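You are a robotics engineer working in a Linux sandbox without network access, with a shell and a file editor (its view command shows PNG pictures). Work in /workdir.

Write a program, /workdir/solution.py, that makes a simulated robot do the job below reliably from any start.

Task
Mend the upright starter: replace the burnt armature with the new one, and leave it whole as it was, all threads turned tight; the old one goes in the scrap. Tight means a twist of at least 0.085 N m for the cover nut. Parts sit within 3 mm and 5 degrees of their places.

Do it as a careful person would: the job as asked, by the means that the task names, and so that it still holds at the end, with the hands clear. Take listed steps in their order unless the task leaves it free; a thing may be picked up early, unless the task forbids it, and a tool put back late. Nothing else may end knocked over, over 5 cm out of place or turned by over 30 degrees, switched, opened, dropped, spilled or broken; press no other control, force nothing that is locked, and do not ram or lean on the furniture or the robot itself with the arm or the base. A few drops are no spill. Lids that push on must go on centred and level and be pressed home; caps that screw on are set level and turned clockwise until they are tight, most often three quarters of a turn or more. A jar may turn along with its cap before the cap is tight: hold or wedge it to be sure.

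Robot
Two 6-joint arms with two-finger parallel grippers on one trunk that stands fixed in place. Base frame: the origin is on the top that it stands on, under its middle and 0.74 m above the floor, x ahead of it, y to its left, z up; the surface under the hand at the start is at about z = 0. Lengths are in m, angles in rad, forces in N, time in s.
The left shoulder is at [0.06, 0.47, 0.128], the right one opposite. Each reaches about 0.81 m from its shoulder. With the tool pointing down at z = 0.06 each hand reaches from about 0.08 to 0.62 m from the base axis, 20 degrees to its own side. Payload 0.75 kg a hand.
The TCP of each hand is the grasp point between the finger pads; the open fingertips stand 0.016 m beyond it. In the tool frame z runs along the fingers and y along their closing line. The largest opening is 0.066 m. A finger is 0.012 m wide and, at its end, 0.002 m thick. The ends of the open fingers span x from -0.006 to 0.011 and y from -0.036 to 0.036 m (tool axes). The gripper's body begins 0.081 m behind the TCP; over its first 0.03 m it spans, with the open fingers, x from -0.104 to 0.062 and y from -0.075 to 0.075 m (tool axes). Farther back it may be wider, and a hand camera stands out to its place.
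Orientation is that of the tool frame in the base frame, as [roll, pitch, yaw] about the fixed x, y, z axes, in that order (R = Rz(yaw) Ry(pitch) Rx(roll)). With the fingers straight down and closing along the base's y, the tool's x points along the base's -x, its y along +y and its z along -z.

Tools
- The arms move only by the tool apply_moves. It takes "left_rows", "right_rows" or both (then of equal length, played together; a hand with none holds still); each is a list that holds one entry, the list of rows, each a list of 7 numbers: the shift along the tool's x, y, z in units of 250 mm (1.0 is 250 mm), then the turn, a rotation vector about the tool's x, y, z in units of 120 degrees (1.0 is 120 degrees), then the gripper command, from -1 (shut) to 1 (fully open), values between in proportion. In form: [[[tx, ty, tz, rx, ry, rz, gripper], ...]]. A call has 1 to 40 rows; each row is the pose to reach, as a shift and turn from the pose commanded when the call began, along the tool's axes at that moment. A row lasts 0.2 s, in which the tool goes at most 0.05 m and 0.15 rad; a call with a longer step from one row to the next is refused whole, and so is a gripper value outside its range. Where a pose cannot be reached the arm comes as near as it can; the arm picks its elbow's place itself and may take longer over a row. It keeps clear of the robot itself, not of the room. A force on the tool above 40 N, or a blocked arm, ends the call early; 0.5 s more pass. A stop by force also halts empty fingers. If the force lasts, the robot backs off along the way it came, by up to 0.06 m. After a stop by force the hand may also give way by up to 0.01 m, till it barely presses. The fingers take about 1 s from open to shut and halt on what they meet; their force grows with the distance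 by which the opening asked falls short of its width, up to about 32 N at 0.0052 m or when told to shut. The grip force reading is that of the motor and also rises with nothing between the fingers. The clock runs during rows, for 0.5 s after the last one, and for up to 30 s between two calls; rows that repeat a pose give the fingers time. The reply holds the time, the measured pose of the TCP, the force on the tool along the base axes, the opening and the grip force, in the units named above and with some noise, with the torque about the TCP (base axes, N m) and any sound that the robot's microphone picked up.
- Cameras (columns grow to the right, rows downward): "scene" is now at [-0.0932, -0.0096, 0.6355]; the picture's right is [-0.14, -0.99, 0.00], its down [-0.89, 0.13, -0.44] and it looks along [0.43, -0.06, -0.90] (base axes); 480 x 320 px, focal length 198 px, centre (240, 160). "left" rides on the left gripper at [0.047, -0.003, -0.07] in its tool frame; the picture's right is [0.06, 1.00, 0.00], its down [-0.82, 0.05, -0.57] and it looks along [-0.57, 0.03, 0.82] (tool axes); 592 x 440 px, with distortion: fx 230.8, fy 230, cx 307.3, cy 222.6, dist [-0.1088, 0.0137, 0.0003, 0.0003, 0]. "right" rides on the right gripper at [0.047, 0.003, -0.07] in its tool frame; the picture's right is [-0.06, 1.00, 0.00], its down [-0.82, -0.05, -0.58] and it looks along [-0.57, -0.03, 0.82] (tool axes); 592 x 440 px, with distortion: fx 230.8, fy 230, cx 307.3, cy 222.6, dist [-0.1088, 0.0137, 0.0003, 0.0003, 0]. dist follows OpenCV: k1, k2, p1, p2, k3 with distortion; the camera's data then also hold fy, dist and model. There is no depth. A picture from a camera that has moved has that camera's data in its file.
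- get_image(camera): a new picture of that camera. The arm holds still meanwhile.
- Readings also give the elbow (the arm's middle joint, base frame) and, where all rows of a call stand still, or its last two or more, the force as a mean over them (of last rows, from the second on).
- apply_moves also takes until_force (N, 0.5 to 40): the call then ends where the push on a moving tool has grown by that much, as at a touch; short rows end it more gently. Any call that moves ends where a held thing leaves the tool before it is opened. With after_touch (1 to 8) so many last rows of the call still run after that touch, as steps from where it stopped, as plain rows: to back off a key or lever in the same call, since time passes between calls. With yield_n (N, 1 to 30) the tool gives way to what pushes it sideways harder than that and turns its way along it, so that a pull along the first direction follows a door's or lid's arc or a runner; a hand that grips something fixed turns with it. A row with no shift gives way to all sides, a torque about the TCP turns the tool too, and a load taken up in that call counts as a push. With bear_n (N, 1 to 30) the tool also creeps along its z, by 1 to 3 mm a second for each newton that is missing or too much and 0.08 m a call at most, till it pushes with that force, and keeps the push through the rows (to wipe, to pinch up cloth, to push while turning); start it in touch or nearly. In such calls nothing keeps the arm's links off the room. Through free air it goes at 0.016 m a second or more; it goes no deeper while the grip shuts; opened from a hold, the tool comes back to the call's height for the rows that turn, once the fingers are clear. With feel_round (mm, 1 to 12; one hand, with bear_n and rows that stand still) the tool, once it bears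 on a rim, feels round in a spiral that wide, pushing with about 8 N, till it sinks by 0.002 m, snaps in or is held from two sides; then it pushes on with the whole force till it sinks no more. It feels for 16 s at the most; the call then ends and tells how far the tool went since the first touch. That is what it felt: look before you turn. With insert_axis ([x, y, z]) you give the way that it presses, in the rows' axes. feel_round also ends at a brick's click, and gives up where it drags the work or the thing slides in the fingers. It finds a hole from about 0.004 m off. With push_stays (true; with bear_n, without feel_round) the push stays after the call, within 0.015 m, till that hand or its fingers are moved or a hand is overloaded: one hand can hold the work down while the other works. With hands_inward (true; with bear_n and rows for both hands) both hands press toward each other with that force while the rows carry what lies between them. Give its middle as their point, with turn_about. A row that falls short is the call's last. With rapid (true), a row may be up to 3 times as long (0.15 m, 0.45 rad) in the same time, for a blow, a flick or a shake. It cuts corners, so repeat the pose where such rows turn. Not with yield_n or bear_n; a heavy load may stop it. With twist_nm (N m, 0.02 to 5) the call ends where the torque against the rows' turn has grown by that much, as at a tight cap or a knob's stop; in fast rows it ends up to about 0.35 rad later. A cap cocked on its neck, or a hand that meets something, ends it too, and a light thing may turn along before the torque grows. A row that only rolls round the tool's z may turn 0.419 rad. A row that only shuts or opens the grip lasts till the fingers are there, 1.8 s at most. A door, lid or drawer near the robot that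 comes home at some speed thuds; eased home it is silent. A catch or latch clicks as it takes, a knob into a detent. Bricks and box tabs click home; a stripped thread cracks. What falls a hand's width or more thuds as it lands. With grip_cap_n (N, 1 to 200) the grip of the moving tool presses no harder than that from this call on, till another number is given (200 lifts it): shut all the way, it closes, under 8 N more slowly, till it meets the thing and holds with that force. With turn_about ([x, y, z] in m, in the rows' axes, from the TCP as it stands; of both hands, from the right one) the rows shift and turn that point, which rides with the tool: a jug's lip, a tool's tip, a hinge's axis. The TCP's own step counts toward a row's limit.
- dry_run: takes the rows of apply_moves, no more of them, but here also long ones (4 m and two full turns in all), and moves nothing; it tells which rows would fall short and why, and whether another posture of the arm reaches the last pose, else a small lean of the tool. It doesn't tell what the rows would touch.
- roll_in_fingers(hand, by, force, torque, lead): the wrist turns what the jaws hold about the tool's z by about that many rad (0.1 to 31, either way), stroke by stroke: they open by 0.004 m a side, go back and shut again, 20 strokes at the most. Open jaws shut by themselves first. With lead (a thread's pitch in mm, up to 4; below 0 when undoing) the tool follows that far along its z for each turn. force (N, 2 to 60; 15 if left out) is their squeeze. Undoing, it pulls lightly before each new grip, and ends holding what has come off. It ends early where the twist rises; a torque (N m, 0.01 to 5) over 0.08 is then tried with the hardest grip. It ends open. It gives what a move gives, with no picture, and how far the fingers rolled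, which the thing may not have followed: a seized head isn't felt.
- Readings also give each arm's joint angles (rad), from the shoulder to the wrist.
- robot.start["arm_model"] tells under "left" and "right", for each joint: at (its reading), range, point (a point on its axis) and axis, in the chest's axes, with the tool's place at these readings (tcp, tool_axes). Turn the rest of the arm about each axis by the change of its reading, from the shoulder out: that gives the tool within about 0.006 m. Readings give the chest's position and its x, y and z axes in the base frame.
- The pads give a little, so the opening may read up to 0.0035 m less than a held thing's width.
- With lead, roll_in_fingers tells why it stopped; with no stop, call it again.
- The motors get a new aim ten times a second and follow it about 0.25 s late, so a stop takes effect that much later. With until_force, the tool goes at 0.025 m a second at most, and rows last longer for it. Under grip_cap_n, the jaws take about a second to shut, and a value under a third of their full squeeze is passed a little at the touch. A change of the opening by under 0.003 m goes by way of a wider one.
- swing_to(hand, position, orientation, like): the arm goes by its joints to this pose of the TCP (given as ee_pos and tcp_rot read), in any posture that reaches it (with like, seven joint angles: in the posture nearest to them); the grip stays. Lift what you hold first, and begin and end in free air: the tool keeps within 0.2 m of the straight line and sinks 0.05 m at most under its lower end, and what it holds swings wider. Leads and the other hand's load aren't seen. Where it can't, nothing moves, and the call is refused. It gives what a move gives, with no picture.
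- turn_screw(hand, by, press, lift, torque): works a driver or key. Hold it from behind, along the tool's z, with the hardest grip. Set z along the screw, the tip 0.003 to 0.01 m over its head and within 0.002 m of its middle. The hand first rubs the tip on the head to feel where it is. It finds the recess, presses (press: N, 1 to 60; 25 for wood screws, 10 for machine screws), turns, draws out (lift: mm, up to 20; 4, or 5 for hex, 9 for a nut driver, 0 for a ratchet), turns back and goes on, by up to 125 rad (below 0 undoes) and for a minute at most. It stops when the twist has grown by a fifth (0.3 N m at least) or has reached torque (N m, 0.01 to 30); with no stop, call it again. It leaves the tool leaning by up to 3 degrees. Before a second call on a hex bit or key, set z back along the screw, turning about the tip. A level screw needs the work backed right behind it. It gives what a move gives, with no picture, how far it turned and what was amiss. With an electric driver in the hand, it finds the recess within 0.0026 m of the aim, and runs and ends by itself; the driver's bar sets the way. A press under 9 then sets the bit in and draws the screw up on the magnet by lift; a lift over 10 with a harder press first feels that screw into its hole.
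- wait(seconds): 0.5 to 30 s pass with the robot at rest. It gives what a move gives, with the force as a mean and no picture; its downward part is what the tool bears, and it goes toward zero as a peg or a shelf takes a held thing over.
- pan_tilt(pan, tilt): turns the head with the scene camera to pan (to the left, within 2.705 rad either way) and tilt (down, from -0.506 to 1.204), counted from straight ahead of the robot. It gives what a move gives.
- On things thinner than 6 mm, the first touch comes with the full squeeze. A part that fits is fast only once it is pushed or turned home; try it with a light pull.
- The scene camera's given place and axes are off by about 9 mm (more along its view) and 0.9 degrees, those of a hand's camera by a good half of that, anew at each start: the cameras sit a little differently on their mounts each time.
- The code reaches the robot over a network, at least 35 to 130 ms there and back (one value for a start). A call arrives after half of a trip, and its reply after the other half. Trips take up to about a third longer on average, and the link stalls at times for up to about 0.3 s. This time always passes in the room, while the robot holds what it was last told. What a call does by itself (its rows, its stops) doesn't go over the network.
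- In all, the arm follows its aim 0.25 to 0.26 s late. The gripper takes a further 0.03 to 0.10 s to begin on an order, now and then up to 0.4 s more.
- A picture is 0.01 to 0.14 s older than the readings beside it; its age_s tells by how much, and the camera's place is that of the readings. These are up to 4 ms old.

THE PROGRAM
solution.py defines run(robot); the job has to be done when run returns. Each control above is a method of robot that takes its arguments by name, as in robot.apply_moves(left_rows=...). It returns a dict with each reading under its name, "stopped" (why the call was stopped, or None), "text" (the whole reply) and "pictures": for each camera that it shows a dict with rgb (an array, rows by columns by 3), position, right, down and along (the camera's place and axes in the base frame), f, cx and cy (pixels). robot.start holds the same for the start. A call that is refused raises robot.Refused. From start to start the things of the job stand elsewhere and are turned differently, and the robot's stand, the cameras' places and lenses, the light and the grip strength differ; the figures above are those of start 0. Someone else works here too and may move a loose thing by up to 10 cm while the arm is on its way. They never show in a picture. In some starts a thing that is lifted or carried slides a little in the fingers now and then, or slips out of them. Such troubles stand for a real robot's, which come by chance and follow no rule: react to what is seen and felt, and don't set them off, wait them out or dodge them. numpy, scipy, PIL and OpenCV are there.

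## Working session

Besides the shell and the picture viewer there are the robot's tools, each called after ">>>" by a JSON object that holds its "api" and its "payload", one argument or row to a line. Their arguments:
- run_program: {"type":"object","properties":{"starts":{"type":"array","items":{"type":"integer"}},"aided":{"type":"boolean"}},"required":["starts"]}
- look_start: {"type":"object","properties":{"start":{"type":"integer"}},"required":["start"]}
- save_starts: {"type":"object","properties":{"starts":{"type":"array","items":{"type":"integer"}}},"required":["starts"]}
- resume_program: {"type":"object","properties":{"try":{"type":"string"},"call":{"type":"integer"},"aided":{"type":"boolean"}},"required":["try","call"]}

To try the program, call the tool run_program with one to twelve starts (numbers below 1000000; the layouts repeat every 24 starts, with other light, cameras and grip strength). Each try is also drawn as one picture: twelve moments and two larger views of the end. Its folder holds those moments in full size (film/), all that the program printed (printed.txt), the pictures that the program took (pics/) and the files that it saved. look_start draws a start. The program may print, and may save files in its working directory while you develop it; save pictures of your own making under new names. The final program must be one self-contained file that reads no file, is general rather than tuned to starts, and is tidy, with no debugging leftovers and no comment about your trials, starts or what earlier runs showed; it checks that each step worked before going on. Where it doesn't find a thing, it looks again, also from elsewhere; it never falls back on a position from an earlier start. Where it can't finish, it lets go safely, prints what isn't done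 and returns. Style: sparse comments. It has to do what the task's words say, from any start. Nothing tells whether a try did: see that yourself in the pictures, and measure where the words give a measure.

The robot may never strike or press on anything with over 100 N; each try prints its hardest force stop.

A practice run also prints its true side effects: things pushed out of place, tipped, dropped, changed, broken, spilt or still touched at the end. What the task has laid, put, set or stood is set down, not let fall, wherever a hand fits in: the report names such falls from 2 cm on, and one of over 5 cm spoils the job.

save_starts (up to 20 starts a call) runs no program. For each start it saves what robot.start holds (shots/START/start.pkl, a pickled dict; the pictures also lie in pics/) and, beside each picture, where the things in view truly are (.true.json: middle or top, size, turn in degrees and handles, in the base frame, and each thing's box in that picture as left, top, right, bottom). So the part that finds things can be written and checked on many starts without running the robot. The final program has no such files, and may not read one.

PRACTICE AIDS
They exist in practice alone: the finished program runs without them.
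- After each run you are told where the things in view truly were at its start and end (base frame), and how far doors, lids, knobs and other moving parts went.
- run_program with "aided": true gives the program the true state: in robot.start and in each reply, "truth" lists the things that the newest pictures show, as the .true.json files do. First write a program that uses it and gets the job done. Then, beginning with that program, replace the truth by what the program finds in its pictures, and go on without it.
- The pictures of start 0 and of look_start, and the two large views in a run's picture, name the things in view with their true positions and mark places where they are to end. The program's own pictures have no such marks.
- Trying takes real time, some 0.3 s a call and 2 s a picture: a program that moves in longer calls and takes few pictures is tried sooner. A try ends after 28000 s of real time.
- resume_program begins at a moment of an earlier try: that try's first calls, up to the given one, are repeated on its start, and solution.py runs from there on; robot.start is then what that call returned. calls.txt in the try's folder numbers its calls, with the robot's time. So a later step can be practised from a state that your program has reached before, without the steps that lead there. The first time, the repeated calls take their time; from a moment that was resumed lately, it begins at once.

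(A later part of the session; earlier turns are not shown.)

```bash
cd /workdir/src; cat e_room.py f_job.py
```

```text
# ---------------------------------------------------------------- clearance

def hand_points():
    """Points on the left finger when shut, and on the gripper's body."""
    tip = np.array([(-2, 0, 16.5), (9, 0, 16.5), (-2, 2.5, 16.5), (9, 2.5, 16.5)])
    heel = np.array([(-24, 6, -45), (21, 6, -45), (-24, 25, -45), (21, 26, -45)])
    ends = [tip + (heel - tip) * t for t in np.linspace(0, 1, 14) ** 1.3]
    finger = [end[i] + (end[i + 1] - end[i]) * t for end in ends for i in (0, 2) for t in (0, 0.33, 0.67, 1)]
    finger = np.vstack([finger, lattice([-24, -9, 6, 21], [6, 18, 30], [-54, -63, -72, -81])])
    body = [lattice([-30, -15, 0, 15, 30], np.arange(-72, 73, 12), [-84, -112]),
            lattice([30, 45, 60], [-18, -6, 6, 18], [-61, -76, -91, -112]),
            lattice([-105, -88, -70, -50], [-22, -7, 7, 22], [-96, -116, -137]),
            lattice([-32, 0, 32], [-42, -14, 14, 42], [-135, -160, -185, -210])]
    return finger * MM, np.vstack(body) * MM


def tower(*storeys):
    s, z = Shape(), 0
    for r, top in storeys:
        s.cylinder(r, z, top)
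        z = top
    return s


FINGER, BODY = hand_points()
STANDS = [(tower((50, 60), (33, 103)), UPRIGHT, 0.005), (tower((18, 550)), tipped(-12, -5, 100), 0.012),
          *((tower((105, 85), (60, 170)), pose((0.06, y, 0)), 0.01) for y in (-0.47, 0.47))]


class Room:
    """The things that a hand must keep clear of, as (shape, pose, margin)."""

    def __init__(self, things, floor):
        self.floor = floor
        things = things + STANDS
        self.things = [(Shape((shape, T)).solids, T[:3, 3], shape.size(), margin) for shape, T, margin in things]

    def distance(self, points, radii):
        least = (points[:, 2] - radii).min() - self.floor
        for solids, centre, size, margin in self.things:
            near = norm(points - centre) < size + 0.04 + radii
            if near.any():
                P, r = points[near], radii[near] + margin
                least = min(least, *(((P @ N.T - d).max(1) - r).min() for N, d in solids))
        return min(least, 0.03)

    def clearance(self, arm, q, opening, load=np.zeros((0, 3))):
        """How much room the arm has at these readings, with points of a load in the tool frame."""
        T, finger = arm.tool(q), FINGER + opening / 2 * Y
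        wrist, elbow = apply(T, -HAND * Z), arm.shoulder + rot(arm.sign * q[0] * Z) @ rot(q[1] * Y) @ UPPER
        points = np.vstack([apply(T, np.vstack([finger, finger * [1, -1, 1], load, BODY])), np.linspace(wrist, elbow, 6)])
        return self.distance(points, np.repeat([0, 0.005, 0.045], [2 * len(finger) + len(load), len(BODY), 6]))

    def admits(self, arm, poses, opening, ease=0.0):
        """Whether the tool can pass through these poses; ease up to 1 asks for room to spare."""
        return arm.reaches(*poses, margin=0.01 + 0.12 * max(ease, 0)) and all(
            self.clearance(arm, arm.joints(T), opening) > 0.002 * ease for T in poses)

    def route(self, arm, goal, opening, load):
        """Joint angles to pass on the way to goal, with the arm drawn up as far as needed."""
        room = lambda q: self.clearance(arm, q, opening, load)
        ends = [(arm.tool(q), room(q)) for q in (arm.q, goal)]
        lifts, best = (0, 0.08, 0.18, 0.3, 0.45, 0.65), (-np.inf, None)
        for a, b in sorted(((a, b) for a in lifts for b in lifts), key=sum):
            stops = [arm.q, arm.drawn_up(arm.q, a), arm.drawn_up(goal, b), goal]
            spare = np.inf
            for q in (q for p in zip(stops, stops[1:]) for q in np.linspace(*p, int(norm(p[1] - p[0]) / 0.025) + 2)):
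                T = arm.tool(q)
                needed = min(0.025, *(there + 0.12 * norm(gap(E, T) * [1, 1, 0.3, 0.1, 0.1, 0.1]) for E, there in ends))
                low = apply(T, np.vstack([load, TIP * Z]))[:, 2].min() - min(
                    0.06, *(0.5 * norm(gap(E, T)[:2]) for E, _ in ends))
                spare = min(spare, room(q) - needed + 0.003, low + 0.003)
                if spare < min(best[0], 0):
                    break
            best = max(best, (spare, stops), key=first)
            if spare >= 0:
                break
        if best[0] < -0.02:
            raise Trouble(f"the {arm.side} arm finds no free way")
        return best[1]


# ---------------------------------------------------------------- grips

HOVER = 0.035


class Grip:
    """The ways that a part may sit in the tool, the opening to come with, and the readings when held.

    With swing, the part turns between the fingers through these angles from its rest, one end on the table.
    """

    def __init__(self, height, depth, tilts, wide, least, most, across=3.4, rolls=(0,), slopes=(0.7, 2), swing=(), fits=False):
        self.wide, self.least, self.most, self.slopes, self.fits = wide, least, most, slopes, fits
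        self.point, self.swing = height * MM * Z, np.array(swing) * DEG
        pad = pose(np.array([across * MM, 0, TIP - depth * MM]))
        self.holds = [pad @ inv(spin(roll * DEG) @ tipped(tilt, 0, height) @ pose(R=DOWN) @ spin(flip * np.pi))
                      for roll, (flip, tilt) in product(rolls, tilts)]

    def holding(self, opening):
        return self.least < opening < self.most

    def suits(self, place):
        return self.slopes[0] < place[2, 2] < self.slopes[1]

    def swings(self, place):
        return place[2, 2] < 0.5 if self is COMMUTATOR_GRIP else self.rights(place)

    def rights(self, place):
        """Whether it sets an overturned part upright at this place."""
        return len(self.swing) > 0 and place[2, 2] > 0.7 and not self.suits(place)


def both_ways(*tilts):
    return [(flip, tilt) for tilt in tilts for flip in (0, 1)]


OVERTURNED = (-2, -0.7)
LEANS = both_ways(0, 6, -6, 12, -12, 20, -20)
SLANTS = [(flip, -tilt) for tilts in ((30, 38, 22), (46, 14, 54)) for flip in (0, 1) for tilt in tilts]
NUT_GRIP = Grip(7, 3.5, [(0, 0)], 0.022, 0.008, 0.0135, across=0, fits=True)
LOOSE_NUT_GRIPS = [
    Grip(9.5, 3, both_ways(25, 40, 55), 0.02, 0.008, 0.0135),
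    Grip(9, -1, both_ways(-56, -62, -80, -98, -120, -140), 0.022, 0.008, 0.015, slopes=(-0.7, 0.7)),
    Grip(7, -1, [(0.5, -98), (1.5, -98)], 0.023, 0.012, 0.016, rolls=(0, 25, -25, 45, -45), slopes=(-0.7, 0.7)),
    Grip(5, 3, both_ways(-150, -170, -130), 0.024, 0.008, 0.016, slopes=OVERTURNED)]
COVER_GRIPS = [
    Grip(8, 4, LEANS, OPEN, 0.047, 0.054, fits=True),
    Grip(8, 4, both_ways(130, -130, 124, -124, 136, -136), OPEN, 0.047, 0.054, slopes=OVERTURNED, swing=(28, 45, 62, 78)),
    Grip(8, 4, both_ways(180, 160, -160), OPEN, 0.047, 0.054, slopes=OVERTURNED)]
PLATE_GRIPS = [
    Grip(8.6, 3, LEANS, 0.056, 0.039, 0.044, fits=True),
    Grip(0, 4, both_ways(130, -130, 136, -136), 0.064, 0.047, 0.054, slopes=OVERTURNED, swing=(30, 48, 65, 82)),
    Grip(1.5, 4, both_ways(180, 160, -160), 0.064, 0.047, 0.054, slopes=OVERTURNED)]
COMMUTATOR_GRIP = Grip(96.5, 4.5, SLANTS, 0.0285, 0.0185, 0.024, slopes=(-0.3, 2), swing=range(0, 61, 10), fits=True)
CORE_GRIP = Grip(60, 6, both_ways(-90, -75, -105, -60, -120), 0.045, 0.033, 0.039, rolls=(0, 16, -16), slopes=(-0.5, 0.5))
SHAFT_GRIP = Grip(14, 3, both_ways(-90, -110, -130, -75), 0.02, 0.006, 0.011, rolls=(0, 18, -18, 35, -35), slopes=(-0.5, 0.5))


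# ---------------------------------------------------------------- seeing

class Thing:
    def __init__(self, name, shape, rests=(UPRIGHT,), margin=0.006):
        self.name, self.shape, self.rests, self.margin = name, shape, rests, margin
        self.pose = None

    def rest(self, T):
        return min(self.rests, key=lambda rest: norm((rest - T)[2, :3] * [0.1, 0.1, 1]))

    def foot(self, T=None):
        """The frame on the table under it."""
        T = self.pose if T is None else T
        return T @ inv(self.rest(T))


class Part(Thing):
    """A part of the starter: it meets its guides at the height entry, and is free of the starter at clear."""

    def __init__(self, name, shape, grips, seat, entry, clear, turns, rests, weight=0.0):
        super().__init__(name, shape, rests)
        self.seat, self.entry, self.clear = pose(np.array(seat) * MM), entry * MM, clear * MM
        self.grips, self.turns, self.weight = grips, turns, weight

    def lift(self, place):
        """How far it must rise from this place to hang clear."""
        return max(self.clear - place[2, 3], 0.012) if place[2, 2] > 0.7 and place[2, 3] > 0.018 else HOVER

    def way(self, place, grip, hold):
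        """Tool poses from its rest at place till it hangs clear."""
        if not grip.swings(place):
            rise = self.lift(place)
            return [raised(place, z) @ inv(hold) for z in np.linspace(0, rise, int(rise / 0.04) + 2)]
        already = np.arcsin(place[2, 2]) if self.weight else 0
        poses = self.tilted(place, np.cross(Z, (place @ inv(hold))[:3, 2]), grip.swing * (1 - already / grip.swing[-1]))
        tools = [pose(apply(W, grip.point) - apply(poses[-1], grip.point)) @ poses[-1] @ inv(hold) for W in poses]
        return tools + [raised(tools[-1], 0.015)]

    def tilted(self, place, axis, angles):
        """Its poses when tipped about a level axis, with its far end staying on the table."""
        P, turns = self.shape.points() @ place[:3, :3].T, np.outer(angles, axis / norm(axis))
        Qs = [P @ rot(turn).T for turn in turns]
        end = Qs[-1][:, 2].argmin()
        return [nudge(place, np.r_[(P - Q)[end, :2], P[:, 2].min() - Q[:, 2].min(), turn]) for Q, turn in zip(Qs, turns)]

    def on_table(self, place):
        return self.foot(place)[2, 3] < 0.02

    def alike(self, T):
        """The poses in which it is as it is at T. If it is round and lies, its y axis is taken level."""
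        if abs(T[2, 2]) < 0.7 and self.turns > 1:
            return [T @ spin(heading(-T[2, :2]))]
        return [T @ spin(2 * np.pi * k / self.turns) for k in range(self.turns)]


def table_places(xs, ys, pitch):
    return lattice(np.arange(*xs, pitch), np.arange(*ys, pitch), 0)


class Bench:
    """The robot, and what it knows of the things before it."""

    def __init__(self, robot):
        self.robot, self.belief = robot, Belief()
        self.arms = [Arm(self, side) for side in ("left", "right")]
        self.nuts = [Part("cover nut", NUT, [NUT_GRIP, *LOOSE_NUT_GRIPS], (k * STUD_X, 0, NUT_Z),
                          STUD_TOP, 166, 12, NUT_RESTS) for k in (-1, 1)]
        self.cover = Part("end cover", COVER, COVER_GRIPS, (0, 0, COVER_Z), STUD_TOP - 20, 165, 1, COVER_RESTS)
        self.plate = Part("brush plate", PLATE, PLATE_GRIPS, (0, 0, PLATE_Z), STUD_TOP, 168, 1, PLATE_RESTS)
        self.burnt, self.new = (
            Part(name, shape, [CORE_GRIP, COMMUTATOR_GRIP], (0, 0, ARMATURE_Z), PLATE_Z, 125, 24, [LYING, UPRIGHT], 4.4)
            for name, shape in (("burnt armature", BURNT), ("new armature", NEW)))
        self.block, self.tray = Thing("block", BLOCK), Thing("scrap tray", TRAY, margin=0.004)
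        self.leaflet = Thing("leaflet", LEAFLET, margin=0.01)
        self.fitted = [self.burnt, self.plate, self.cover, *self.nuts]
        self.things = [*self.fitted, self.new, self.block, self.tray, self.leaflet]
        self.head_error = np.zeros(3)
        self.bare = None

    def call(self, name, **arguments):
        reply = getattr(self.robot, name)(**arguments)
        for arm in self.arms:
            arm.read(reply)
        return reply

    def picture(self, camera):
        return Picture(self.robot.get_image(camera=camera)["pictures"][camera])

    def where(self, thing):
        return self.belief.starter() @ thing.seat if thing in self.fitted else thing.pose

    def starter_shape(self):
        return Shape((HOUSING, UPRIGHT), *((part.shape, part.seat) for part in self.fitted))

    def room(self, without=None):
        """All obstacles but this one, which tells how high the table is there."""
        there = [thing for thing in self.things if thing is not without and self.where(thing) is not None]
        floor = without.foot()[2, 3] if without and without.pose is not None else 0
        return Room([(HOUSING, self.belief.starter(), 0.002)] + [
            (thing.shape, self.where(thing), 0.002 if thing in self.fitted else thing.margin) for thing in there],
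            min(floor, 0))

    def travel(self, arm, goal, opening=OPEN):
        """Swing to a pose round whatever is in the way, with empty fingers this wide. The other arm makes room."""
        for other in self.arms:
            if other is not arm and norm(other.q - PARK) > 0.2:
                self.move(other, PARK)
        if not arm.held:
            if opening > arm.opening + 0.002 and self.room().clearance(arm, arm.q, opening) < 0.005:
                arm.glide(raised(arm.tool(), 0.025))
            arm.grip = opening
        self.move(arm, arm.joints(goal))

    def move(self, arm, goal):
        if norm(goal - arm.q) > 0.003:
            arm.swing(*self.room().route(arm, goal, max(arm.opening, arm.grip), arm.burden())[1:])

    def overview(self, pan=-0.1, tilt=1.03):
        self.call("pan_tilt", pan=pan, tilt=tilt)
        picture = self.picture("scene")
        picture.camera[:3, 3] += self.head_error
        return picture

    def survey(self):
        """Find everything with the head camera, and learn both arms' errors at the starter."""
        for arm in self.arms:
            arm.sync()
            arm.swing(arm.q - 0.15 * np.eye(6)[1], PARK)
        starter = Thing("starter", self.starter_shape())
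        sought = {starter: ((0.05, 0.55), (-0.35, 0.35), 0.012), self.new: ((0, 0.6), (-0.5, 0.4), 0.007),
                  self.block: ((0, 0.6), (-0.5, 0.25), 0.01), self.tray: ((0, 0.6), (-0.65, 0.3), 0.012),
                  self.leaflet: ((0.2, 0.7), (-0.3, 0.3), 0.015)}
        scores = dict.fromkeys(sought, 0.25)
        for view in ((-0.1, 1.03), (-0.45, 0.95), (0.25, 1.15)):
            picture = self.overview(*view)
            self.bare = self.bare or picture
            for thing in [thing for thing in sought if scores[thing] < 0.5]:
                yaws = np.arange(-45, 46, 5) if thing is self.leaflet else np.arange(0, 360, 15)
                score, T = hunt(picture, thing.shape, thing.rests[:1], table_places(*sought[thing]), 0.003, yaws * DEG)
                if score > scores[thing]:
                    scores[thing], thing.pose = score, flat(thing.foot(T)) @ thing.rest(T)
            if min(scores.values()) >= 0.5:
                break
        for thing in (starter, self.new, self.tray):
            if thing.pose is None:
                raise Trouble(f"the {thing.name} isn't found")
        self.belief.place_starter(starter.pose, 0.015, 2 * DEG)
        for arm in sorted(self.arms, key=lambda arm: -norm(arm.shoulder - starter.pose[:3, 3])):
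            self.calibrate(arm)
        self.head_error = (self.belief.starter() - starter.pose)[:3, 3]
        self.bare.camera[:3, 3] += self.head_error
        for thing in self.things:
            if thing.pose is not None:
                thing.pose = pose(self.head_error) @ thing.pose

    def calibrate(self, arm):
        self.sight_fingers(arm)
        seen = 0
        for turn, pitch, roll, up in ((0, 0.25, 0, 0.1), (1.3, 0, 0.3, 0.07), (2.6, -0.3, 0, 0.06), (-0.2, 0, -0.3, 0.05),
                                      (-1.3, 0.3, 0, 0.06), (-2.6, 0, 0, 0.05)):
            top, room = apply(self.belief.starter(), STUD_TOP * MM * Z), self.room()
            outward = heading(top - arm.shoulder)
            for lean in np.arange(0, 1, 0.15):
                R = rot(outward * Z) @ rot(-lean * Y) @ rot(turn * Z) @ rot(-pitch * Y) @ rot(roll * X) @ DOWN
                T = pose(top - R[:, 2] * (up + TIP), R)
                if arm.reaches(T, margin=0.06) and room.clearance(arm, arm.joints(T), OPEN) > 0.015:
                    self.travel(arm, T)
                    seen += self.sight(arm, arm.look())
                    break
        if seen < 2:
            raise Trouble(f"the {arm.side} hand's camera doesn't find the starter")

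    def learn(self, picture, shape, predict, states, slack, least):
        """Fit a shape where the belief predicts it in the camera's frame, and correct the belief."""
        T, H = self.belief.linearise(predict, states)
        prior = H @ self.belief.P @ H.T + slack
        for widen in (2 * (np.trace(prior[:3, :3]) > 0.002 ** 2), 6):
            start = seek(picture, shape, T, widen * prior) if widen else None
            found, posterior, share = refine(picture, shape, T, prior, start)
            self.report("learn", share, gap(T, found), prior)
            if share > least:
                self.belief.learn(H, prior, gap(T, found), posterior)
                return True
        return False

    def sight_fingers(self, arm):
        return self.learn(self.picture(arm.side), finger_shape(arm.opening), lambda: inv(arm.mount()),
                          arm.states[MOUNT], spread(0.3 * MM, 0.2 * DEG), 0.6)

    def sight(self, arm, picture):
        for shift, turn, least in ((0.15 * MM, 0.07 * DEG, 0.42), (5 * MM, 3 * DEG, 0.33)):
            self.belief.doubt_starter(shift, turn)
            if self.learn(picture, self.starter_shape(), lambda: inv(arm.tool() @ arm.mount()) @ self.belief.starter(),
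                          [0, 1, 2, *arm.states], spread(0.15 * MM, 0.05 * DEG), least):
                picture.camera = arm.tool() @ arm.mount()
                return True
        return False

    def fit(self, picture, thing, T, slack=0.002, tilt=0.4 * DEG):
        """Fit a loose thing near T. Gives how well it matches, and its pose."""
        picture = picture.behind(self.starter_shape(), self.belief.starter())
        foot = apply(inv(self.belief.starter()), thing.foot(T)[:3, 3])
        if thing in self.nuts and (abs(foot) < BASE + 0.005 * Z).all():
            T, slack = raised(T, BASE[2] - foot[2]), 0.5 * MM
        doubt = pivoted(spread([0.008, 0.008, slack], [tilt, tilt, 5 * DEG]), (T - thing.foot(T))[:3, 3])
        found, share = match(picture, thing.shape, T, doubt)
        likeness = picture.likeness(thing.shape, inv(picture.camera) @ found)
        self.report("spot " + thing.name, share, gap(T, found), doubt, likeness, found[2, 2])
        return share * (likeness >= 0), found

    def spot(self, picture, thing):
        """Find a loose thing near its known place. A part may also lean on something, or have toppled."""
        share, found = self.fit(picture, thing, thing.pose)
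        if isinstance(thing, Part) and share < 0.68:
            others = [self.fit(picture, thing, thing.pose, 0.005, 10 * DEG)]
            places = thing.foot()[:3, 3] + table_places((-0.02, 0.021), (-0.02, 0.021), 0.002)
            for rest in [] if thing.weight else thing.rests:
                others.append(self.fit(picture, thing, hunt(picture, thing.shape, [rest], places, 0.002, tries=3)[1]))
            other = max(others, key=first)
            if other[0] > share + 0.06:
                share, found = other
        if share > 0.4:
            thing.pose = found
        return share > 0.4

    def sight_held(self, arm, picture, guided):
        """Fit the held part in the tool. On its guides it can't have turned far."""
        tool, pad, shape = arm.tool(), np.array([0.0034, 0, TIP - 0.005]), arm.held.shape
        picture = picture.behind(self.starter_shape(), self.belief.starter())
        best = (0.35, None)
        for slide, pivot in [(0.002, 3 * DEG)] + [(0.006, 15 * DEG)] * (not guided):
            doubt = pivoted(spread([slide, 0.4 * MM, slide], [1 * DEG, pivot, 1.5 * DEG]), arm.hold[:3, 3] - pad)
            found, share = match(picture, shape, tool @ arm.hold, turned(doubt, tool[:3, :3]))
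            self.report("held " + arm.held.name, share, gap(arm.hold, inv(tool) @ found), doubt)
            if share > best[0]:
                best = (share + 0.05, inv(tool) @ found)
            if share > 0.55:
                break
        if best[1] is not None:
            arm.hold = best[1]
        return best[1] is not None
```

```bash
cd /workdir/src; sed -n 1,330p g_job.py
```

```text
# ---------------------------------------------------------------- handling

LIGHT_GRIP = 10
LOOKOUTS = lattice([0.12, 0.28, 0.44], [-0.33, -0.11, 0.11, 0.33], 0)
PROBES = np.array([(0, 0), (0, 0), (1, 0), (-1, 0), (0, 1), (0, -1), (1.4, 1.4), (-1.4, -1.4), (1.4, -1.4), (-1.4, 1.4)])


class Hands(Bench):
    """Finding, taking and placing parts."""

    def seats(self, part):
        return part.alike(self.belief.starter() @ part.seat)

    def free_places(self, part, rest=None):
        """Poses on bare table, away from all things."""
        xs, ys = np.arange(-0.05, 0.6, 0.005), np.arange(-0.5, 0.4, 0.005)
        grid = lattice(xs, ys, 0)
        seen = apply(inv(self.bare.camera), grid)
        bare = (self.bare.sample(self.bare.plain(), seen) > 0.5) & self.bare.shows(seen)
        bare = cv2.medianBlur(np.uint8(bare).reshape(len(ys), len(xs)), 3)
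        free = 0.005 * cv2.distanceTransform(np.pad(bare, 1), cv2.DIST_L2, 5)[1:-1, 1:-1].ravel() + 0.005
        coarse = (grid[:, 0] > 0.03) & (abs(grid[:, 1]) < 0.3) & (np.round(grid[:, :2] / 0.005) % 4 == 0).all(1)
        grid, free = grid[coarse], free[coarse]
        things = [(HOUSING, self.belief.starter())] + [(thing.shape, thing.pose) for thing in self.others(part)]
        for shape, T in things:
            free = np.minimum(free, norm(grid[:, None, :2] - apply(T, shape.points())[:, :2]).min(1))
        need = min(0.05 if part in self.nuts else 0.075 if part.weight else 0.065, np.sort(free)[-40])
        rest = part.rests[0] if rest is None else rest
        return [pose(p) @ spin(a) @ rest for p in grid[free >= need] for a in np.arange(12) * 30 * DEG]

    def others(self, part, within=np.inf):
        """The loose things round a part, nearest first."""
        here = np.zeros(3) if part.pose is None else part.foot()[:3, 3]
        distance = lambda thing: norm((apply(thing.pose, thing.shape.points()) - here)[:, :2]).min()
        loose = [thing for thing in self.things if thing.pose is not None and thing is not part]
        return sorted((thing for thing in loose if distance(thing) < within), key=distance)

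    def ways(self, part, sources, targets, grips=None, eases=(1, 0.4, 0)):
        """Arms, grips and holds that take a part from one of the sources to one of the targets, best first.

        What is swung up from the table may sag in the fingers, and should still get there.
        """
        room = self.room(part)
        arms = sorted(self.arms, key=lambda arm: norm(arm.shoulder - self.where(part)[:3, 3]))
        loose = part not in self.fitted and part.on_table(targets[0])
        grips = [grip for grip in grips or part.grips if grip.suits(sources[0]) and (loose or grip.fits)]
        for ease, grip in product(eases, grips):
            sags = (0, 10) if ease and grip.swings(sources[0]) else (0,)
            for hold, arm in product(grip.holds, arms):
                def some(places, sag=0):
                    held = hold @ pose(grip.point) @ tipped(-sag, 0, 0) @ pose(-grip.point)
                    return ((arm, grip, hold, place) for place in places[::len(places) // 150 * 2 + 1]
                            if room.admits(arm, part.way(place, grip, held), grip.wide, 0 if sag else ease))
                if any(some(sources)) and all(any(some(targets, sag)) for sag in sags):
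                    yield from some(sources)

    def plan(self, part, targets, grips=None):
        here = self.where(part)
        outward = here[:3, 3] - min((arm.shoulder for arm in self.arms), key=lambda at: norm(at - here[:3, 3]))
        sources = sorted(part.alike(here), key=lambda T: -T[:3, 0] @ outward)
        return next(self.ways(part, sources, targets, grips), None) if targets else None

    def choose(self, arm, places):
        """The place for the held part that takes the least motion and leaves the fingers room."""
        room, way = self.room(), lambda place: arm.held.way(place, arm.style, arm.hold)
        effort = lambda place: norm((arm.joints(way(place)[-1]) - arm.q) * [1, 1, 0.6, 0.4, 0.4, 0.15])
        spare = lambda place: min(room.clearance(arm, arm.joints(raised(way(place)[0], 0.008)), arm.style.wide), 0.005)
        cost = lambda place: effort(place) - (0 if arm.held.on_table(place) else 500 * spare(place))
        for ease, place in product((1, 0.4, 0, -0.5, -1.5), sorted(places, key=cost)):
            if room.admits(arm, way(place), arm.style.wide, ease):
                return place
        raise Trouble(f"the {arm.held.name} can't be put in place as it is held")

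    # Finding

    def find(self, arm, thing):
        picture = arm.look()
        if thing in self.fitted:
            if not self.sight(arm, picture):
                self.find_starter()
        elif not self.spot(picture, thing):
            self.search(thing)

    def find_starter(self):
        for arm in self.arms:
            self.move(arm, PARK)
        x, y = self.belief.starter()[:2, 3]
        places = table_places((x - 0.13, x + 0.13), (y - 0.13, y + 0.13), 0.008)
        score, T = hunt(self.overview(), self.starter_shape(), [UPRIGHT], places, 0.003)
        if score < 0.3:
            raise Trouble("the starter isn't found")
        turn = wrap(heading(T[:3, 0]) - heading(self.belief.starter()[:3, 0]), np.pi)
        self.belief.place_starter(pose(T[:3, 3], self.belief.starter()[:3, :3]) @ spin(turn), 0.006, 2 * DEG)

    def look_over(self, place, heights=(0.17, 0.22, 0.27)):
        """Bring a hand's camera over this place. Gives the arm."""
        room = self.room()
        arms = sorted(self.arms, key=lambda arm: (bool(arm.held), norm(arm.shoulder - place)))
        for height, lean, arm in product(heights, (0, 0.3, -0.3, 0.6), arms):
            R = rot(heading(place - arm.shoulder) * Z) @ rot(-lean * Y) @ DOWN
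            T = pose(place - R @ [0.02 - 0.3 * height, 0, height], R)
            if arm.reaches(T, margin=0.06) and room.clearance(arm, arm.joints(T), OPEN, arm.burden()) > 0.02:
                self.travel(arm, T)
                return arm

    def guesses(self, thing, last):
        """Look round the last place, on the starter and all over the table. Yields likely poses of a thing."""
        top = apply(self.belief.starter(), PLATE_Z * MM * Z)
        for place in sorted([last, top, *LOOKOUTS], key=lambda at: norm((at - last)[:2]) - 0.04 * (at is top)):
            arm = self.look_over(place) if place is not top or isinstance(thing, Part) else None
            if arm and place is top:
                picture = arm.look()
                self.sight(arm, picture)
                seat = self.belief.starter() @ thing.seat
                fits = [self.fit(picture, thing, raised(seat, z), 0.004, 6 * DEG)
                        for z in np.arange(0, min(thing.entry - seat[2, 3] + 0.008, 0.04), 0.008)]
                score, T = max(((share * (T[2, 3] > seat[2, 3] - 0.0025), T) for share, T in fits), key=first)
            elif arm:
                places = place + table_places((-0.15, 0.15), (-0.15, 0.15), thing.shape.size() / 25 + 0.003)
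                picture = arm.look().behind(self.starter_shape(), self.belief.starter())
                score, T = hunt(picture, thing.shape, thing.rests, self.grounded(places, thing), 0.003, tries=6)
                self.report("search " + thing.name, score, gap(pose(last), T), np.eye(6))
            if arm and score > 0.36:
                yield T

    def search(self, thing):
        """Find a loose thing that isn't where it was, and make sure of it from close by."""
        last, thing.pose = thing.pose, None
        try:
            for T in self.guesses(thing, flat(thing.foot(last))[:3, 3]):
                thing.pose = T @ spin(np.pi) if T[2, 2] > 0.7 and T[:3, 0] @ last[:3, 0] < 0 else T
                arm = self.look_over(thing.foot()[:3, 3], 0.06 + thing.shape.size() / 2 + np.arange(4) * 0.04)
                if arm and self.spot(arm.look(), thing) and self.apart(thing, thing.foot()[:3, 3]):
                    last = thing.pose
                    return
                thing.pose = None
        finally:
            thing.pose = last
        raise Trouble(f"the {thing.name} isn't found")

    def grounded(self, places, thing):
        """Places raised onto what is there, without those that other parts take up."""
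        for T, corner in ((self.belief.starter(), BASE), (self.tray.pose, TRAY_FLOOR)):
            if isinstance(thing, Part):
                places[(abs(apply(inv(T), places)) < corner)[:, :2].all(1), 2] = corner[2]
        return places[self.apart(thing, places)]

    def apart(self, thing, places):
        """Which of these places aren't those of a part that could be taken for this one."""
        free = np.ones(places.shape[:-1], bool)
        for other in self.others(thing) if isinstance(thing, Part) else []:
            if isinstance(other, Part) and (thing in self.nuts or other not in self.nuts):
                free &= norm((places - other.foot()[:3, 3])[..., :2]) > (0.014 if other in self.nuts else 0.026)
        return free

    def inspect(self, part):
        """Look closely at a loose part and the things round it, so that the hand may come nearer to them."""
        arm = self.look_over(part.foot()[:3, 3], (0.13, 0.17, 0.22))
        if arm:
            picture = arm.look()
            for thing in self.others(part, 0.12):
                if self.spot(picture, thing):
                    thing.margin = 0.003
            if not self.spot(picture, part):
                self.search(part)

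    # Taking

    def approach(self, part, targets, grips=None):
        """Bring open fingers round the part."""
        arm = grip = hold = None
        for _ in range(6):
            here = self.where(part)
            if not (arm and grip.suits(here) and self.room(part).admits(arm, part.way(here, grip, hold), grip.wide)):
                plan = self.plan(part, targets, grips)
                if plan is None:
                    raise Trouble(f"no hand can move the {part.name}")
                arm, grip, hold, here = plan
                if part in self.fitted:
                    part.seat = inv(self.belief.starter()) @ here
                else:
                    part.pose = here
            self.travel(arm, raised(part.way(here, grip, hold)[0], min(HOVER, part.lift(here))), grip.wide)
            over = arm.q
            self.find(arm, part)
            if norm(gap(here, self.where(part)) * [1, 1, 1, 0.03, 0.03, 0.03]) < 0.0035 and norm(arm.q - over) < 0.02:
                T = part.way(self.where(part), grip, hold)[0]
                arm.glide(raised(T, 0.01), T, step=0.005)
                arm.settle(T, within=0.7 * MM)
                self.trace(arm, "round " + part.name, T)
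                if norm(gap(T, arm.tool())[:3]) < 0.003:
                    return arm, grip, hold
                arm.glide(raised(arm.tool(), HOVER), free=False)
        raise Trouble(f"the fingers don't get round the {part.name}")

    def take(self, part, targets):
        arm, grip, hold = self.approach(part, targets)
        place = self.where(part)
        if part in self.nuts and abs(place[2, 2]) < 0.7:
            arm.lower(0.014, step=0.003, lag=0.004)
            arm.relax()
            hold = inv(arm.tool()) @ place
        arm.fingers(0, LIGHT_GRIP if grip.swings(place) else 200)
        self.possess(arm, part, grip, hold)
        path = part.way(place, grip, hold)[1:]
        if grip.swings(place):
            arm.glide(*path[:-1], step=0.005, free=False)
            arm.fingers(0)
            path = path[-1:]
        arm.glide(*path, step=0.005, free=False)
        self.trace(arm, "lifted", path[-1])
        self.watch(arm)
        return arm

    def fetch(self, part, targets):
        """Take a loose part so that it can go to one of the targets, and first make that possible."""
        for attempt in range(6):
            if self.plan(part, targets):
                break
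            if attempt:
                self.make_way(part, targets)
            else:
                self.inspect(part)
        return self.take(part, targets)

    def relays(self, part, targets):
        """Sets of places from which a part comes nearer to its targets, best first."""
        for rest, lean in zip(part.rests, NUT_LEANS if part in self.nuts else part.rests[:1] if part.weight else part.rests):
            free = self.free_places(part, rest)
            for places in ([way[-1] for way in islice(self.ways(part, free, targets, eases=(0.5,)), 60)], free):
                targets = [T @ inv(rest) @ lean for T in places]
                yield from (places, targets)

    def make_way(self, part, targets):
        """Lay a part where or how it is easier to take, or else move a part that is next to it."""
        if any(self.shift(part, places) for places in self.relays(part, targets)) or part.weight and self.drag(part):
            return
        for other in self.others(part, 0.08):
            if isinstance(other, Part) and self.shift(other, self.free_places(other)):
                return

    def shift(self, part, places):
        """Lay a part at one of these places, if a hand can."""
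        if not self.plan(part, places):
            return False
        self.lay(self.take(part, places), places)
        return True

    def drag(self, part):
        """Slide an armature by its shaft to the nearest open ground where it can be taken, if a hand can."""
        room, here = self.room(part), part.alike(part.pose)[0]
        P = apply(here, part.shape.points())
        spare = lambda step: room.distance(P + step, np.zeros(len(P)))
        steps = {tuple((T - flat(part.foot()))[:3, 3]) for T in self.free_places(part, UPRIGHT)}
        for step in sorted(steps, key=norm)[:30]:
            places = [pose(step) @ here]
            if min(map(spare, np.linspace(0, step, 12))) < spare(0) - 0.002:
                continue
            if any(self.ways(part, places, places)) and self.plan(part, places, [SHAFT_GRIP]):
                arm, grip, hold = self.approach(part, places, [SHAFT_GRIP])
                arm.fingers(0)
                self.possess(arm, part, grip, hold)
                arm.glide(pose(step) @ arm.tool(), step=0.005, free=False)
                self.release(arm)
                self.find(arm, part)
                return True
        return False

    def possess(self, arm, part, grip, hold):
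        self.trace(arm, "pinched")
        if not grip.holding(arm.opening):
            raise Trouble(f"the fingers miss the {part.name}")
        arm.held, arm.style, arm.hold, arm.load, part.pose = part, grip, hold, part.weight, None
        if part in self.fitted:
            self.fitted.remove(part)

    def watch(self, arm, strict=False, guided=False):
        """See how the held part sits in the fingers. Gives the picture of what is round it."""
        if arm.opening < EMPTY or strict and not arm.style.holding(arm.opening):
            raise Trouble(f"the {arm.held.name} has slipped")
        picture = arm.look()
        if not self.sight_held(arm, picture, guided) and strict:
            raise Trouble(f"the {arm.held.name} isn't seen in the hand")
        return picture.behind(arm.held.shape, arm.tool() @ arm.hold)

    # Placing

    def carry(self, arm, places, above=0.0):
        """Bring the held part over one of these places. Gives that place and a picture from there."""
        for _ in range(4):
            place, hold = self.choose(arm, places), arm.hold
            self.travel(arm, raised(arm.held.way(place, arm.style, hold)[-1], above))
            picture = self.watch(arm)
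            if norm(gap(hold, arm.hold)[3:]) < 4 * DEG:
                return place, picture
        raise Trouble(f"the {arm.held.name} doesn't keep still in the fingers")

    def lay(self, arm, places):
        self.put_down(arm, self.carry(arm, places)[0])

    def put_down(self, arm, place):
        part, grip = arm.held, arm.style
        path = part.way(place, grip, arm.hold)[::-1]
        if grip.rights(place):
            arm.glide(path[0], step=0.006)
            arm.fingers(0, LIGHT_GRIP)
            arm.glide(*path[1:], step=0.003, free=False)
            arm.fingers(grip.wide)
            arm.held, part.pose = None, place
            arm.glide(arm.tool() @ pose(-HOVER * Z), step=0.006)
        else:
            arm.glide(*path[:-1], raised(path[-1], 0.007), step=0.006, free=False)
            arm.hold = inv(path[-1]) @ place
            height = gap(path[-1], arm.tool())[2]
            arm.lower(height + 0.01, step=0.003, lag=0.003 if grip.swings(place) else 0.005, clear=height - 0.005)
            self.release(arm)
            part.pose = raised(flat(part.foot()), min(part.foot()[2, 3], 0.008)) @ part.rest(part.pose)
        self.find(arm, part)

    def release(self, arm):
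        part, arm.load = arm.held, 0.0
        arm.relax()
        pose_left = arm.tool() @ arm.hold
        arm.fingers(arm.style.wide)
        arm.held, part.pose = None, pose_left
        arm.glide(raised(arm.tool(), min(HOVER, part.lift(part.pose))), step=0.006)

    def insert(self, arm):
        """Lower the held part onto its seat, feeling round where it is stopped on the way."""
        part = arm.held
```

```bash
cd /workdir/src; sed -n 331,600p g_job.py; cat dev.py
```

```text
        place, picture = self.carry(arm, self.seats(part))
        part.seat = inv(self.belief.starter()) @ place
        if not self.sight(arm, picture):
            self.find_starter()
            raise Trouble("the starter isn't where it was")
        rise = top = part.entry - part.seat[2, 3] + 0.003
        drift, reach = np.zeros(2), 2 * MM if part.weight else 0.8 * MM
        for probe in PROBES * reach:
            aim = lambda: pose(np.r_[probe - drift, rise]) @ self.belief.starter() @ part.seat @ inv(arm.hold)
            arm.glide(aim(), step=0.005)
            self.sight(arm, self.watch(arm, strict=True, guided=rise < top))
            arm.settle(aim(), point=arm.hold[:3, 3])
            self.trace(arm, "aimed", aim())
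            arm.lower(rise + 0.008, step=0.0045, clear=rise - 0.037 if part.weight else 0)
            self.watch(arm, guided=True)
            *aside, short = gap(self.belief.starter() @ part.seat, arm.tool() @ arm.hold)[:3]
            self.trace(arm, "short %.1f" % (short / MM))
            if short < (0.01 if part.weight else 0.002):
                self.release(arm)
                if self.stands(arm, part) > (0.01 if part.weight else 0.0025):
                    raise Trouble(f"the {part.name} doesn't sit in its place")
                self.fitted.append(part)
                part.pose = None
                return
            rise, drift = min(short + 0.004, top), (0.6 * (aside - probe + drift)).clip(-reach, reach)
        raise Trouble(f"the {part.name} doesn't go home")

    def stands(self, arm, part):
        """Look how far a part's highest side stands above its seat."""
        picture = arm.look()
        self.sight(arm, picture if part in self.fitted else picture.behind(part.shape, self.belief.starter() @ part.seat))
        picture.camera = arm.tool() @ arm.mount()
        seat = self.belief.starter() @ part.seat
        doubt = spread([0.8 * MM, 0.8 * MM, 2.5 * MM], [2 * DEG, 2 * DEG, 1.5 * DEG])
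        found, share = match(picture.behind(HOUSING, self.belief.starter()), part.shape, seat, doubt)
        self.report("seated " + part.name, share, gap(seat, found), doubt)
        off = gap(seat, found)
        return off[2] + norm(off[3:5]) * norm(part.shape.points()[:, :2]).max() if share > 0.35 else np.inf

    def recover(self):
        """After trouble: draw the hands up, find what they have lost and lay down what they hold."""
        for arm in self.arms:
            if norm(arm.q - PARK) < 0.2 and not arm.held:
                continue
            arm.sync()
            part, rise = arm.held, HOVER
            if part:
                arm.fingers(0)
                at = arm.tool() @ arm.hold
                if arm.opening < EMPTY:
                    arm.held, arm.load, part.pose = None, 0.0, flat(at) @ part.rests[0]
                elif norm(gap(self.belief.starter(), at)[:2]) < 0.05:
                    rise = part.clear - at[2, 3]
            elif arm.grip == 0:
                arm.fingers(min(arm.opening + 0.012, OPEN))
            if rise > 0 and arm.reaches(raised(arm.tool(), rise)):
                arm.glide(raised(arm.tool(), rise), step=0.005, free=False)
            if arm.held:
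                self.watch(arm)
                rests = filter(arm.style.suits, part.rests[:1] if part.weight else part.rests)
                self.lay(arm, [place for rest in rests for place in self.free_places(part, rest)])
            elif part:
                self.search(part)


# ---------------------------------------------------------------- the job

PITCH, THREAD = 0.8 * MM, 5 * MM
FLAT = 60 * DEG
# Jaws that squeeze a nut's flats are forced apart by a twist of at least their force times this lever.
TIGHT, NUT_SQUEEZE, NUT_LEVER = 0.085, 28, 5 * MM


class Job(Hands):
    def steps(self):
        a, b = self.nuts
        return [("take the first nut off", self.set_aside, a), ("take the second nut off", self.set_aside, b),
                ("take the cover off", self.set_aside, self.cover), ("take the brush plate off", self.set_aside, self.plate),
                ("scrap the burnt armature", self.scrap, self.burnt), ("put the new armature in", self.install, self.new),
                ("put the brush plate on", self.install, self.plate), ("put the cover on", self.install, self.cover),
                ("screw the first nut on", self.run_down, a), ("screw the second nut on", self.run_down, b),
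                ("tighten the nuts", self.tighten, [b, a])]

    def persist(self, step, *arguments):
        for attempt in range(8):
            try:
                if attempt:
                    self.recover()
                return step(*arguments)
            except (Trouble, self.robot.Refused) as error:
                trouble = error
                self.complain(error)
        raise trouble

    def withdraw(self):
        """Let go of everything and park the arms."""
        for arm in self.arms:
            with suppress(Trouble, self.robot.Refused):
                if arm.held:
                    arm.lower(0.3, step=0.008)
            with suppress(Trouble, self.robot.Refused):
                if arm.held:
                    self.release(arm)
            with suppress(Trouble, self.robot.Refused):
                self.move(arm, PARK)

    def set_aside(self, part):
        if self.where(part)[2, 3] > 0.05:
            places = self.free_places(part)
            self.lay((self.unscrew if self.on_stud(part) else self.take)(part, places), places)

    def scrap(self, part):
        places = lambda: [raised(flat(self.tray.pose), 4 * MM) @ spin(a * DEG) @ LYING for a in (0, 180, 12, -12, 168, 192)]
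        arm = None
        for _ in range(6):
            if part.pose is not None and (abs(apply(inv(self.tray.pose), part.foot()[:3, 3])) < [0.055, 0.04, 0.012]).all():
                return
            if not (arm and arm.held):
                arm = (self.take if part in self.fitted else self.fetch)(part, places())
            place, picture = self.carry(arm, places(), above=0.03)
            before = self.tray.pose
            if not self.spot(picture, self.tray):
                self.search(self.tray)
            elif norm(gap(before, self.tray.pose)[:2]) < 0.008:
                self.put_down(arm, place)
        raise Trouble("the burnt armature isn't in the scrap tray")

    def install(self, part):
        if part not in self.fitted and not self.on_stud(part):
            self.insert(self.fetch(part, self.seats(part)))

    # Nuts

    def on_stud(self, nut):
        """Whether it is a nut on its stud, where it may also have fallen back."""
        if nut in self.nuts and nut.pose is not None and nut.pose[2, 2] > 0.98:
            if (abs(gap(self.belief.starter() @ nut.seat, nut.pose)[:3]) < 0.003).all():
                self.fitted.append(nut)
                nut.pose = None
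        return nut in self.nuts and nut in self.fitted

    def grip_nut(self, arm, nut, start, across=0.0, force=200):
        """Grip a nut by its flats, with the wrist rolled to about start."""
        hold = pose(across * X) @ NUT_GRIP.holds[0]
        back = FLAT * np.trunc((start - arm.rolled()) / FLAT + 0.1 * np.sign(start))
        for turn in (back, -np.sign(start) * FLAT / 3, -np.sign(start) * FLAT / 3):
            if arm.grip != NUT_GRIP.wide:
                arm.fingers(NUT_GRIP.wide)
            if turn:
                arm.roll(turn)
            T = pose(self.where(nut)[:3, 3]) @ spin(heading((arm.tool() @ hold)[:3, 0])) @ inv(hold)
            arm.settle(T, within=0.8 * MM, height=0.8 * MM, twist=2 * DEG)
            arm.fingers(0, force)
            if arm.opening < 0.0108:
                break
        if not NUT_GRIP.holding(arm.opening):
            raise Trouble("the fingers miss the cover nut")

    def turn_nut(self, arm, nut, angle, **options):
        """Turn the gripped nut clockwise. Gives whether the twist rose."""
        start = arm.rolled()
        stopped = arm.roll(angle, **options)
        self.shift_nut(nut, -PITCH * (arm.rolled() - start) / (2 * np.pi))
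        self.trace(arm, "turned %.0f" % ((arm.rolled() - start) / DEG))
        return stopped

    def shift_nut(self, nut, height):
        nut.seat[2, 3] = np.clip(nut.seat[2, 3] + height, NUT_Z * MM, NUT_Z * MM + THREAD)

    def leave_nut(self, arm, nut):
        """Let go of a nut, and check that it has gone down as far as it was turned."""
        arm.relax()
        arm.fingers(NUT_GRIP.wide)
        arm.glide(raised(arm.tool(), 0.025))
        height = self.stands(arm, nut)
        if 0.002 < height < np.inf:
            self.shift_nut(nut, height - 0.001)
            raise Trouble("the cover nut hasn't gone down")

    def unscrew(self, nut, places):
        """Undo a nut till a light pull lifts it, and take it off."""
        arm, grip, hold = self.approach(nut, places)
        pull = 0.0045
        for _ in range(16):
            self.grip_nut(arm, nut, 160 * DEG)
            self.turn_nut(arm, nut, -FLAT * np.trunc((arm.rolled() + 165 * DEG) / FLAT))
            if nut.seat[2, 3] > NUT_Z * MM + THREAD - 1e-5:
                T = raised(arm.tool(), pull)
                arm.glide(T, step=0.002, free=False, relax=False)
                self.trace(arm, "pulled", T)
                if T[2, 3] - arm.tool()[2, 3] < pull / 2:
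                    self.possess(arm, nut, grip, hold)
                    arm.glide(raised(arm.tool(), nut.clear - (arm.tool() @ hold)[2, 3]), step=0.005, free=False)
                    self.watch(arm)
                    return arm
                arm.relax()
                pull = min(pull + 0.002, 0.0105)
        raise Trouble("the cover nut doesn't come off")

    def run_down(self, nut):
        """Put a nut on and turn it till it almost bears: tightened alone, it would tip the cover."""
        self.install(nut)
        arm, *_ = self.approach(nut, self.seats(nut))
        left = lambda: (nut.seat[2, 3] - NUT_Z * MM - 0.3 * MM) / PITCH * 2 * np.pi
        while left() > 20 * DEG:
            self.grip_nut(arm, nut, -160 * DEG)
            if self.turn_nut(arm, nut, min(left(), 160 * DEG - arm.rolled()), twist_nm=0.06):
                break
        self.leave_nut(arm, nut)
        if left() > 2.5 * 2 * np.pi:
            self.set_aside(nut)
            raise Trouble("the cover nut jams on its thread")

    def snug(self, nut):
        """Turn a nut till its flats force the jaws apart. Gives the angle that this took."""
        arm, *_ = self.approach(nut, self.seats(nut))
        for stroke in range(14):
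            self.grip_nut(arm, nut, -50 * DEG, across=1.5 * MM, force=NUT_SQUEEZE)
            flats = arm.opening
            for step in range(8):
                self.turn_nut(arm, nut, 10 * DEG, step=0.1)
                flats = min(flats, arm.opening)
                if flats < 0.0097:
                    break
                if flats < 0.0108 and arm.opening > flats + 0.0005 and arm.squeeze * NUT_LEVER > TIGHT:
                    nut.seat[2, 3] = NUT_Z * MM
                    self.leave_nut(arm, nut)
                    return (8 * stroke + step + 1) * 10 * DEG
        self.leave_nut(arm, nut)
        raise Trouble("the cover nut doesn't get tight")

    def tighten(self, nuts):
        """Tighten the nuts by turns, till one has stayed tight while the other was turned."""
        for k in range(6):
            if self.snug(nuts[k % 2]) < 55 * DEG and k >= 2:
                return
        raise Trouble("the cover nuts don't stay tight")


def run(robot):
    job = Job(robot)
    steps = [("find the starter and its parts", job.survey), *job.steps()]
    try:
        while steps:
            job.persist(*steps[0][1:])
            steps.pop(0)
    except (Trouble, robot.Refused) as trouble:
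        print(f"Stopped: {trouble}. Not done: {'; '.join(map(first, steps))}.")
        with suppress(Trouble, robot.Refused):
            job.recover()
    job.withdraw()
import pickle, time, base64, zlib
import builtins,re
OUT=[]
def print(*a,loud=False):
    t=re.sub(' +',' ',' '.join(map(str,a))).replace('[ ','[').replace(' ]',']'); OUT.append(t)
    if loud or LOUD or 'TROUBLE' in t or 'heard' in t: builtins.print(t)
LOUD=True
np.set_printoptions(precision=2, suppress=True, linewidth=190)
LOG=[]
GR=[None,NUT_GRIP,COVER_GRIPS[0],PLATE_GRIPS[0],COMMUTATOR_GRIP,CORE_GRIP,LOOSE_NUT_GRIPS[1],LOOSE_NUT_GRIPS[3],LOOSE_NUT_GRIPS[0],LOOSE_NUT_GRIPS[2],*COVER_GRIPS[1:],*PLATE_GRIPS[1:],SHAFT_GRIP]; PAD=COMMUTATOR_GRIP.point
def dots(pic,items,name,s=2):
    im=cv2.resize(pic.rgb,None,fx=s,fy=s,interpolation=cv2.INTER_CUBIC)
    for k,(sh,T) in enumerate(items):
        for u,v in pic.contour(sh,T)[1]: cv2.circle(im,(int(((u+.5)*s-.5)*16),int(((v+.5)*s-.5)*16)),12,[(0,255,0),(255,0,255),(0,255,255),(255,255,0)][k%4],-1,cv2.LINE_AA,4)
    cv2.imwrite(name,im[::-1,::-1,::-1],[cv2.IMWRITE_JPEG_QUALITY,88])
class Dev(globals().get('Job',Bench)):
    n=0; truth=None
    def __init__(self,robot):
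        super().__init__(robot); self.reply=robot.start
    def call(self,name,**k):
        r=super().call(name,**k); self.n+=1; self.reply=r
        LOG.append(('call',self.n,name,k,{a:b for a,b in r.items() if a not in('pictures',)}))
        if r['stopped']: print(self.n,'STOPPED',r['stopped'][:110])
        for l in r['text'].split('\n'):
            if 'heard' in l or 'short' in l: print(self.n,'TEXT',l[:150])
        return r
    def picture(self,cam):
        r=self.robot.get_image(camera=cam); self.n+=1; self.truth=r.get('truth')
        LOG.append(('pic',self.n,cam,{k:v for k,v in r['pictures'][cam].items() if k!='rgb'},r.get('truth'),self.snap()))
        return Picture(r['pictures'][cam])
    def note(self,arm,start,at,way,run,cmd,free):
        LOG.append(('move',self.n,arm.side,start,at,way,run,cmd,arm.q.copy(),free,arm.friction.copy(),arm.load))
    def report(self,tag,share,d,S,*more):
        print(self.n,tag,'%.2f m %.0f'%(share,d@np.linalg.solve(S,d)),d[:3]*1e3,d[3:]/DEG,*['%.2f'%v for v in more])
    def say(self,arm,tag,T=None):
        r=self.reply; s=arm.side; now=arm.tool()
        e='' if T is None else 'err %s %s'%(gap(T,now)[:3]*1e3,gap(T,now)[3:]/DEG)
        print(self.n,tag,s[0],'t',r['t'],e,'F',r[s+'_ft_force'],'T',r[s+'_torque'],'op',arm.opening,'ff',r[s+'_finger_force'])
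    def trace(self,arm,tag,T=None):
        r=self.reply; s=arm.side; now=arm.tool()
        e='' if T is None else 'err %s %s'%(np.round(gap(T,now)[:3]*1e3,1),np.round(gap(T,now)[3:]/DEG,1))
        print(self.n,' ',tag,s[0],'z %.1f'%((now@arm.hold if arm.held else now)[2,3]*1e3),e,'F',r[s+'_ft_force'],'Tz',arm.twist,'op',arm.opening)
    def persist(self,step,*a):
        self.mark('%s %d'%(step.__name__,self.things.index(a[0]) if a and a[0] in self.things else 0)); super().persist(step,*a)
    def mend(self,k=0):
        if not k: self.persist(self.survey)
        for s in self.steps()[k:]: self.persist(*s[1:])
    def complain(self,e): print(self.n,'TROUBLE',e)
    def tr(self,name): return [(t['centre'],t['yaw'],t['tilt']) for t in self.truth or [] if name in t['name'] and 'centre' in t]
    def snap(self):
        ix=lambda t:None if t is None else self.things.index(t)
        return pickle.loads(pickle.dumps(dict(n=self.n,x=self.belief.x,P=self.belief.P.astype(np.float32) if 0 else self.belief.P,head=self.head_error,fitted=[ix(t) for t in self.fitted],
            things=[{k:v for k,v in vars(t).items() if k in('pose','seat','margin')} for t in self.things],
            arms=[dict({k:v for k,v in vars(a).items() if k in('friction','doubt','grip','command','hold','load','q','opening')},held=ix(a.held),style=GR.index(a.style)) for a in self.arms])))
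    def unsnap(self,s):
        self.n=s['n']; self.belief.x,self.belief.P,self.head_error=s['x'].copy(),s['P'].copy(),s['head']; self.fitted=[self.things[i] for i in s['fitted']]
        for t,v in zip(self.things,s['things']): vars(t).update({k:x for k,x in v.items() if k!='rest'})
        for a,v in zip(self.arms,s['arms']): vars(a).update(v); a.held=None if v['held'] is None else self.things[v['held']]; a.style=GR[v.get('style',0)]
    def mark(self,name,extra=None):
        s=self.snap(); s['extra']=extra; s['bare']=self.bare and zlib.compress(pickle.dumps((np.packbits(self.bare.plain()>0),self.bare.camera,self.bare.f,self.bare.centre))); LOG.append(('mark',self.n,name,s)); print(self.n,'MARK',name,'t',self.reply['t'])
def restore(robot,text):
    s=pickle.loads(zlib.decompress(base64.b64decode(text))); job=Dev(robot); job.unsnap(s); job.extra=s.get('extra')
    if s.get('bare'):
        m,c,f,ce=pickle.loads(zlib.decompress(s['bare'])); b=job.bare=Picture(dict(rgb=np.zeros((320,480,3),np.uint8),f=f[0],cx=ce[0],cy=ce[1],position=c[:3,3],right=c[:3,0],down=c[:3,1],along=c[:3,2])); b.plain=lambda:np.float32(np.unpackbits(m).reshape(320,480))
    return job
def run(robot):
    try: main(robot)
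    finally: pickle.dump(LOG,open('log.pkl','wb')); open('out.txt','w').write('\n'.join(OUT)+'\n')
```

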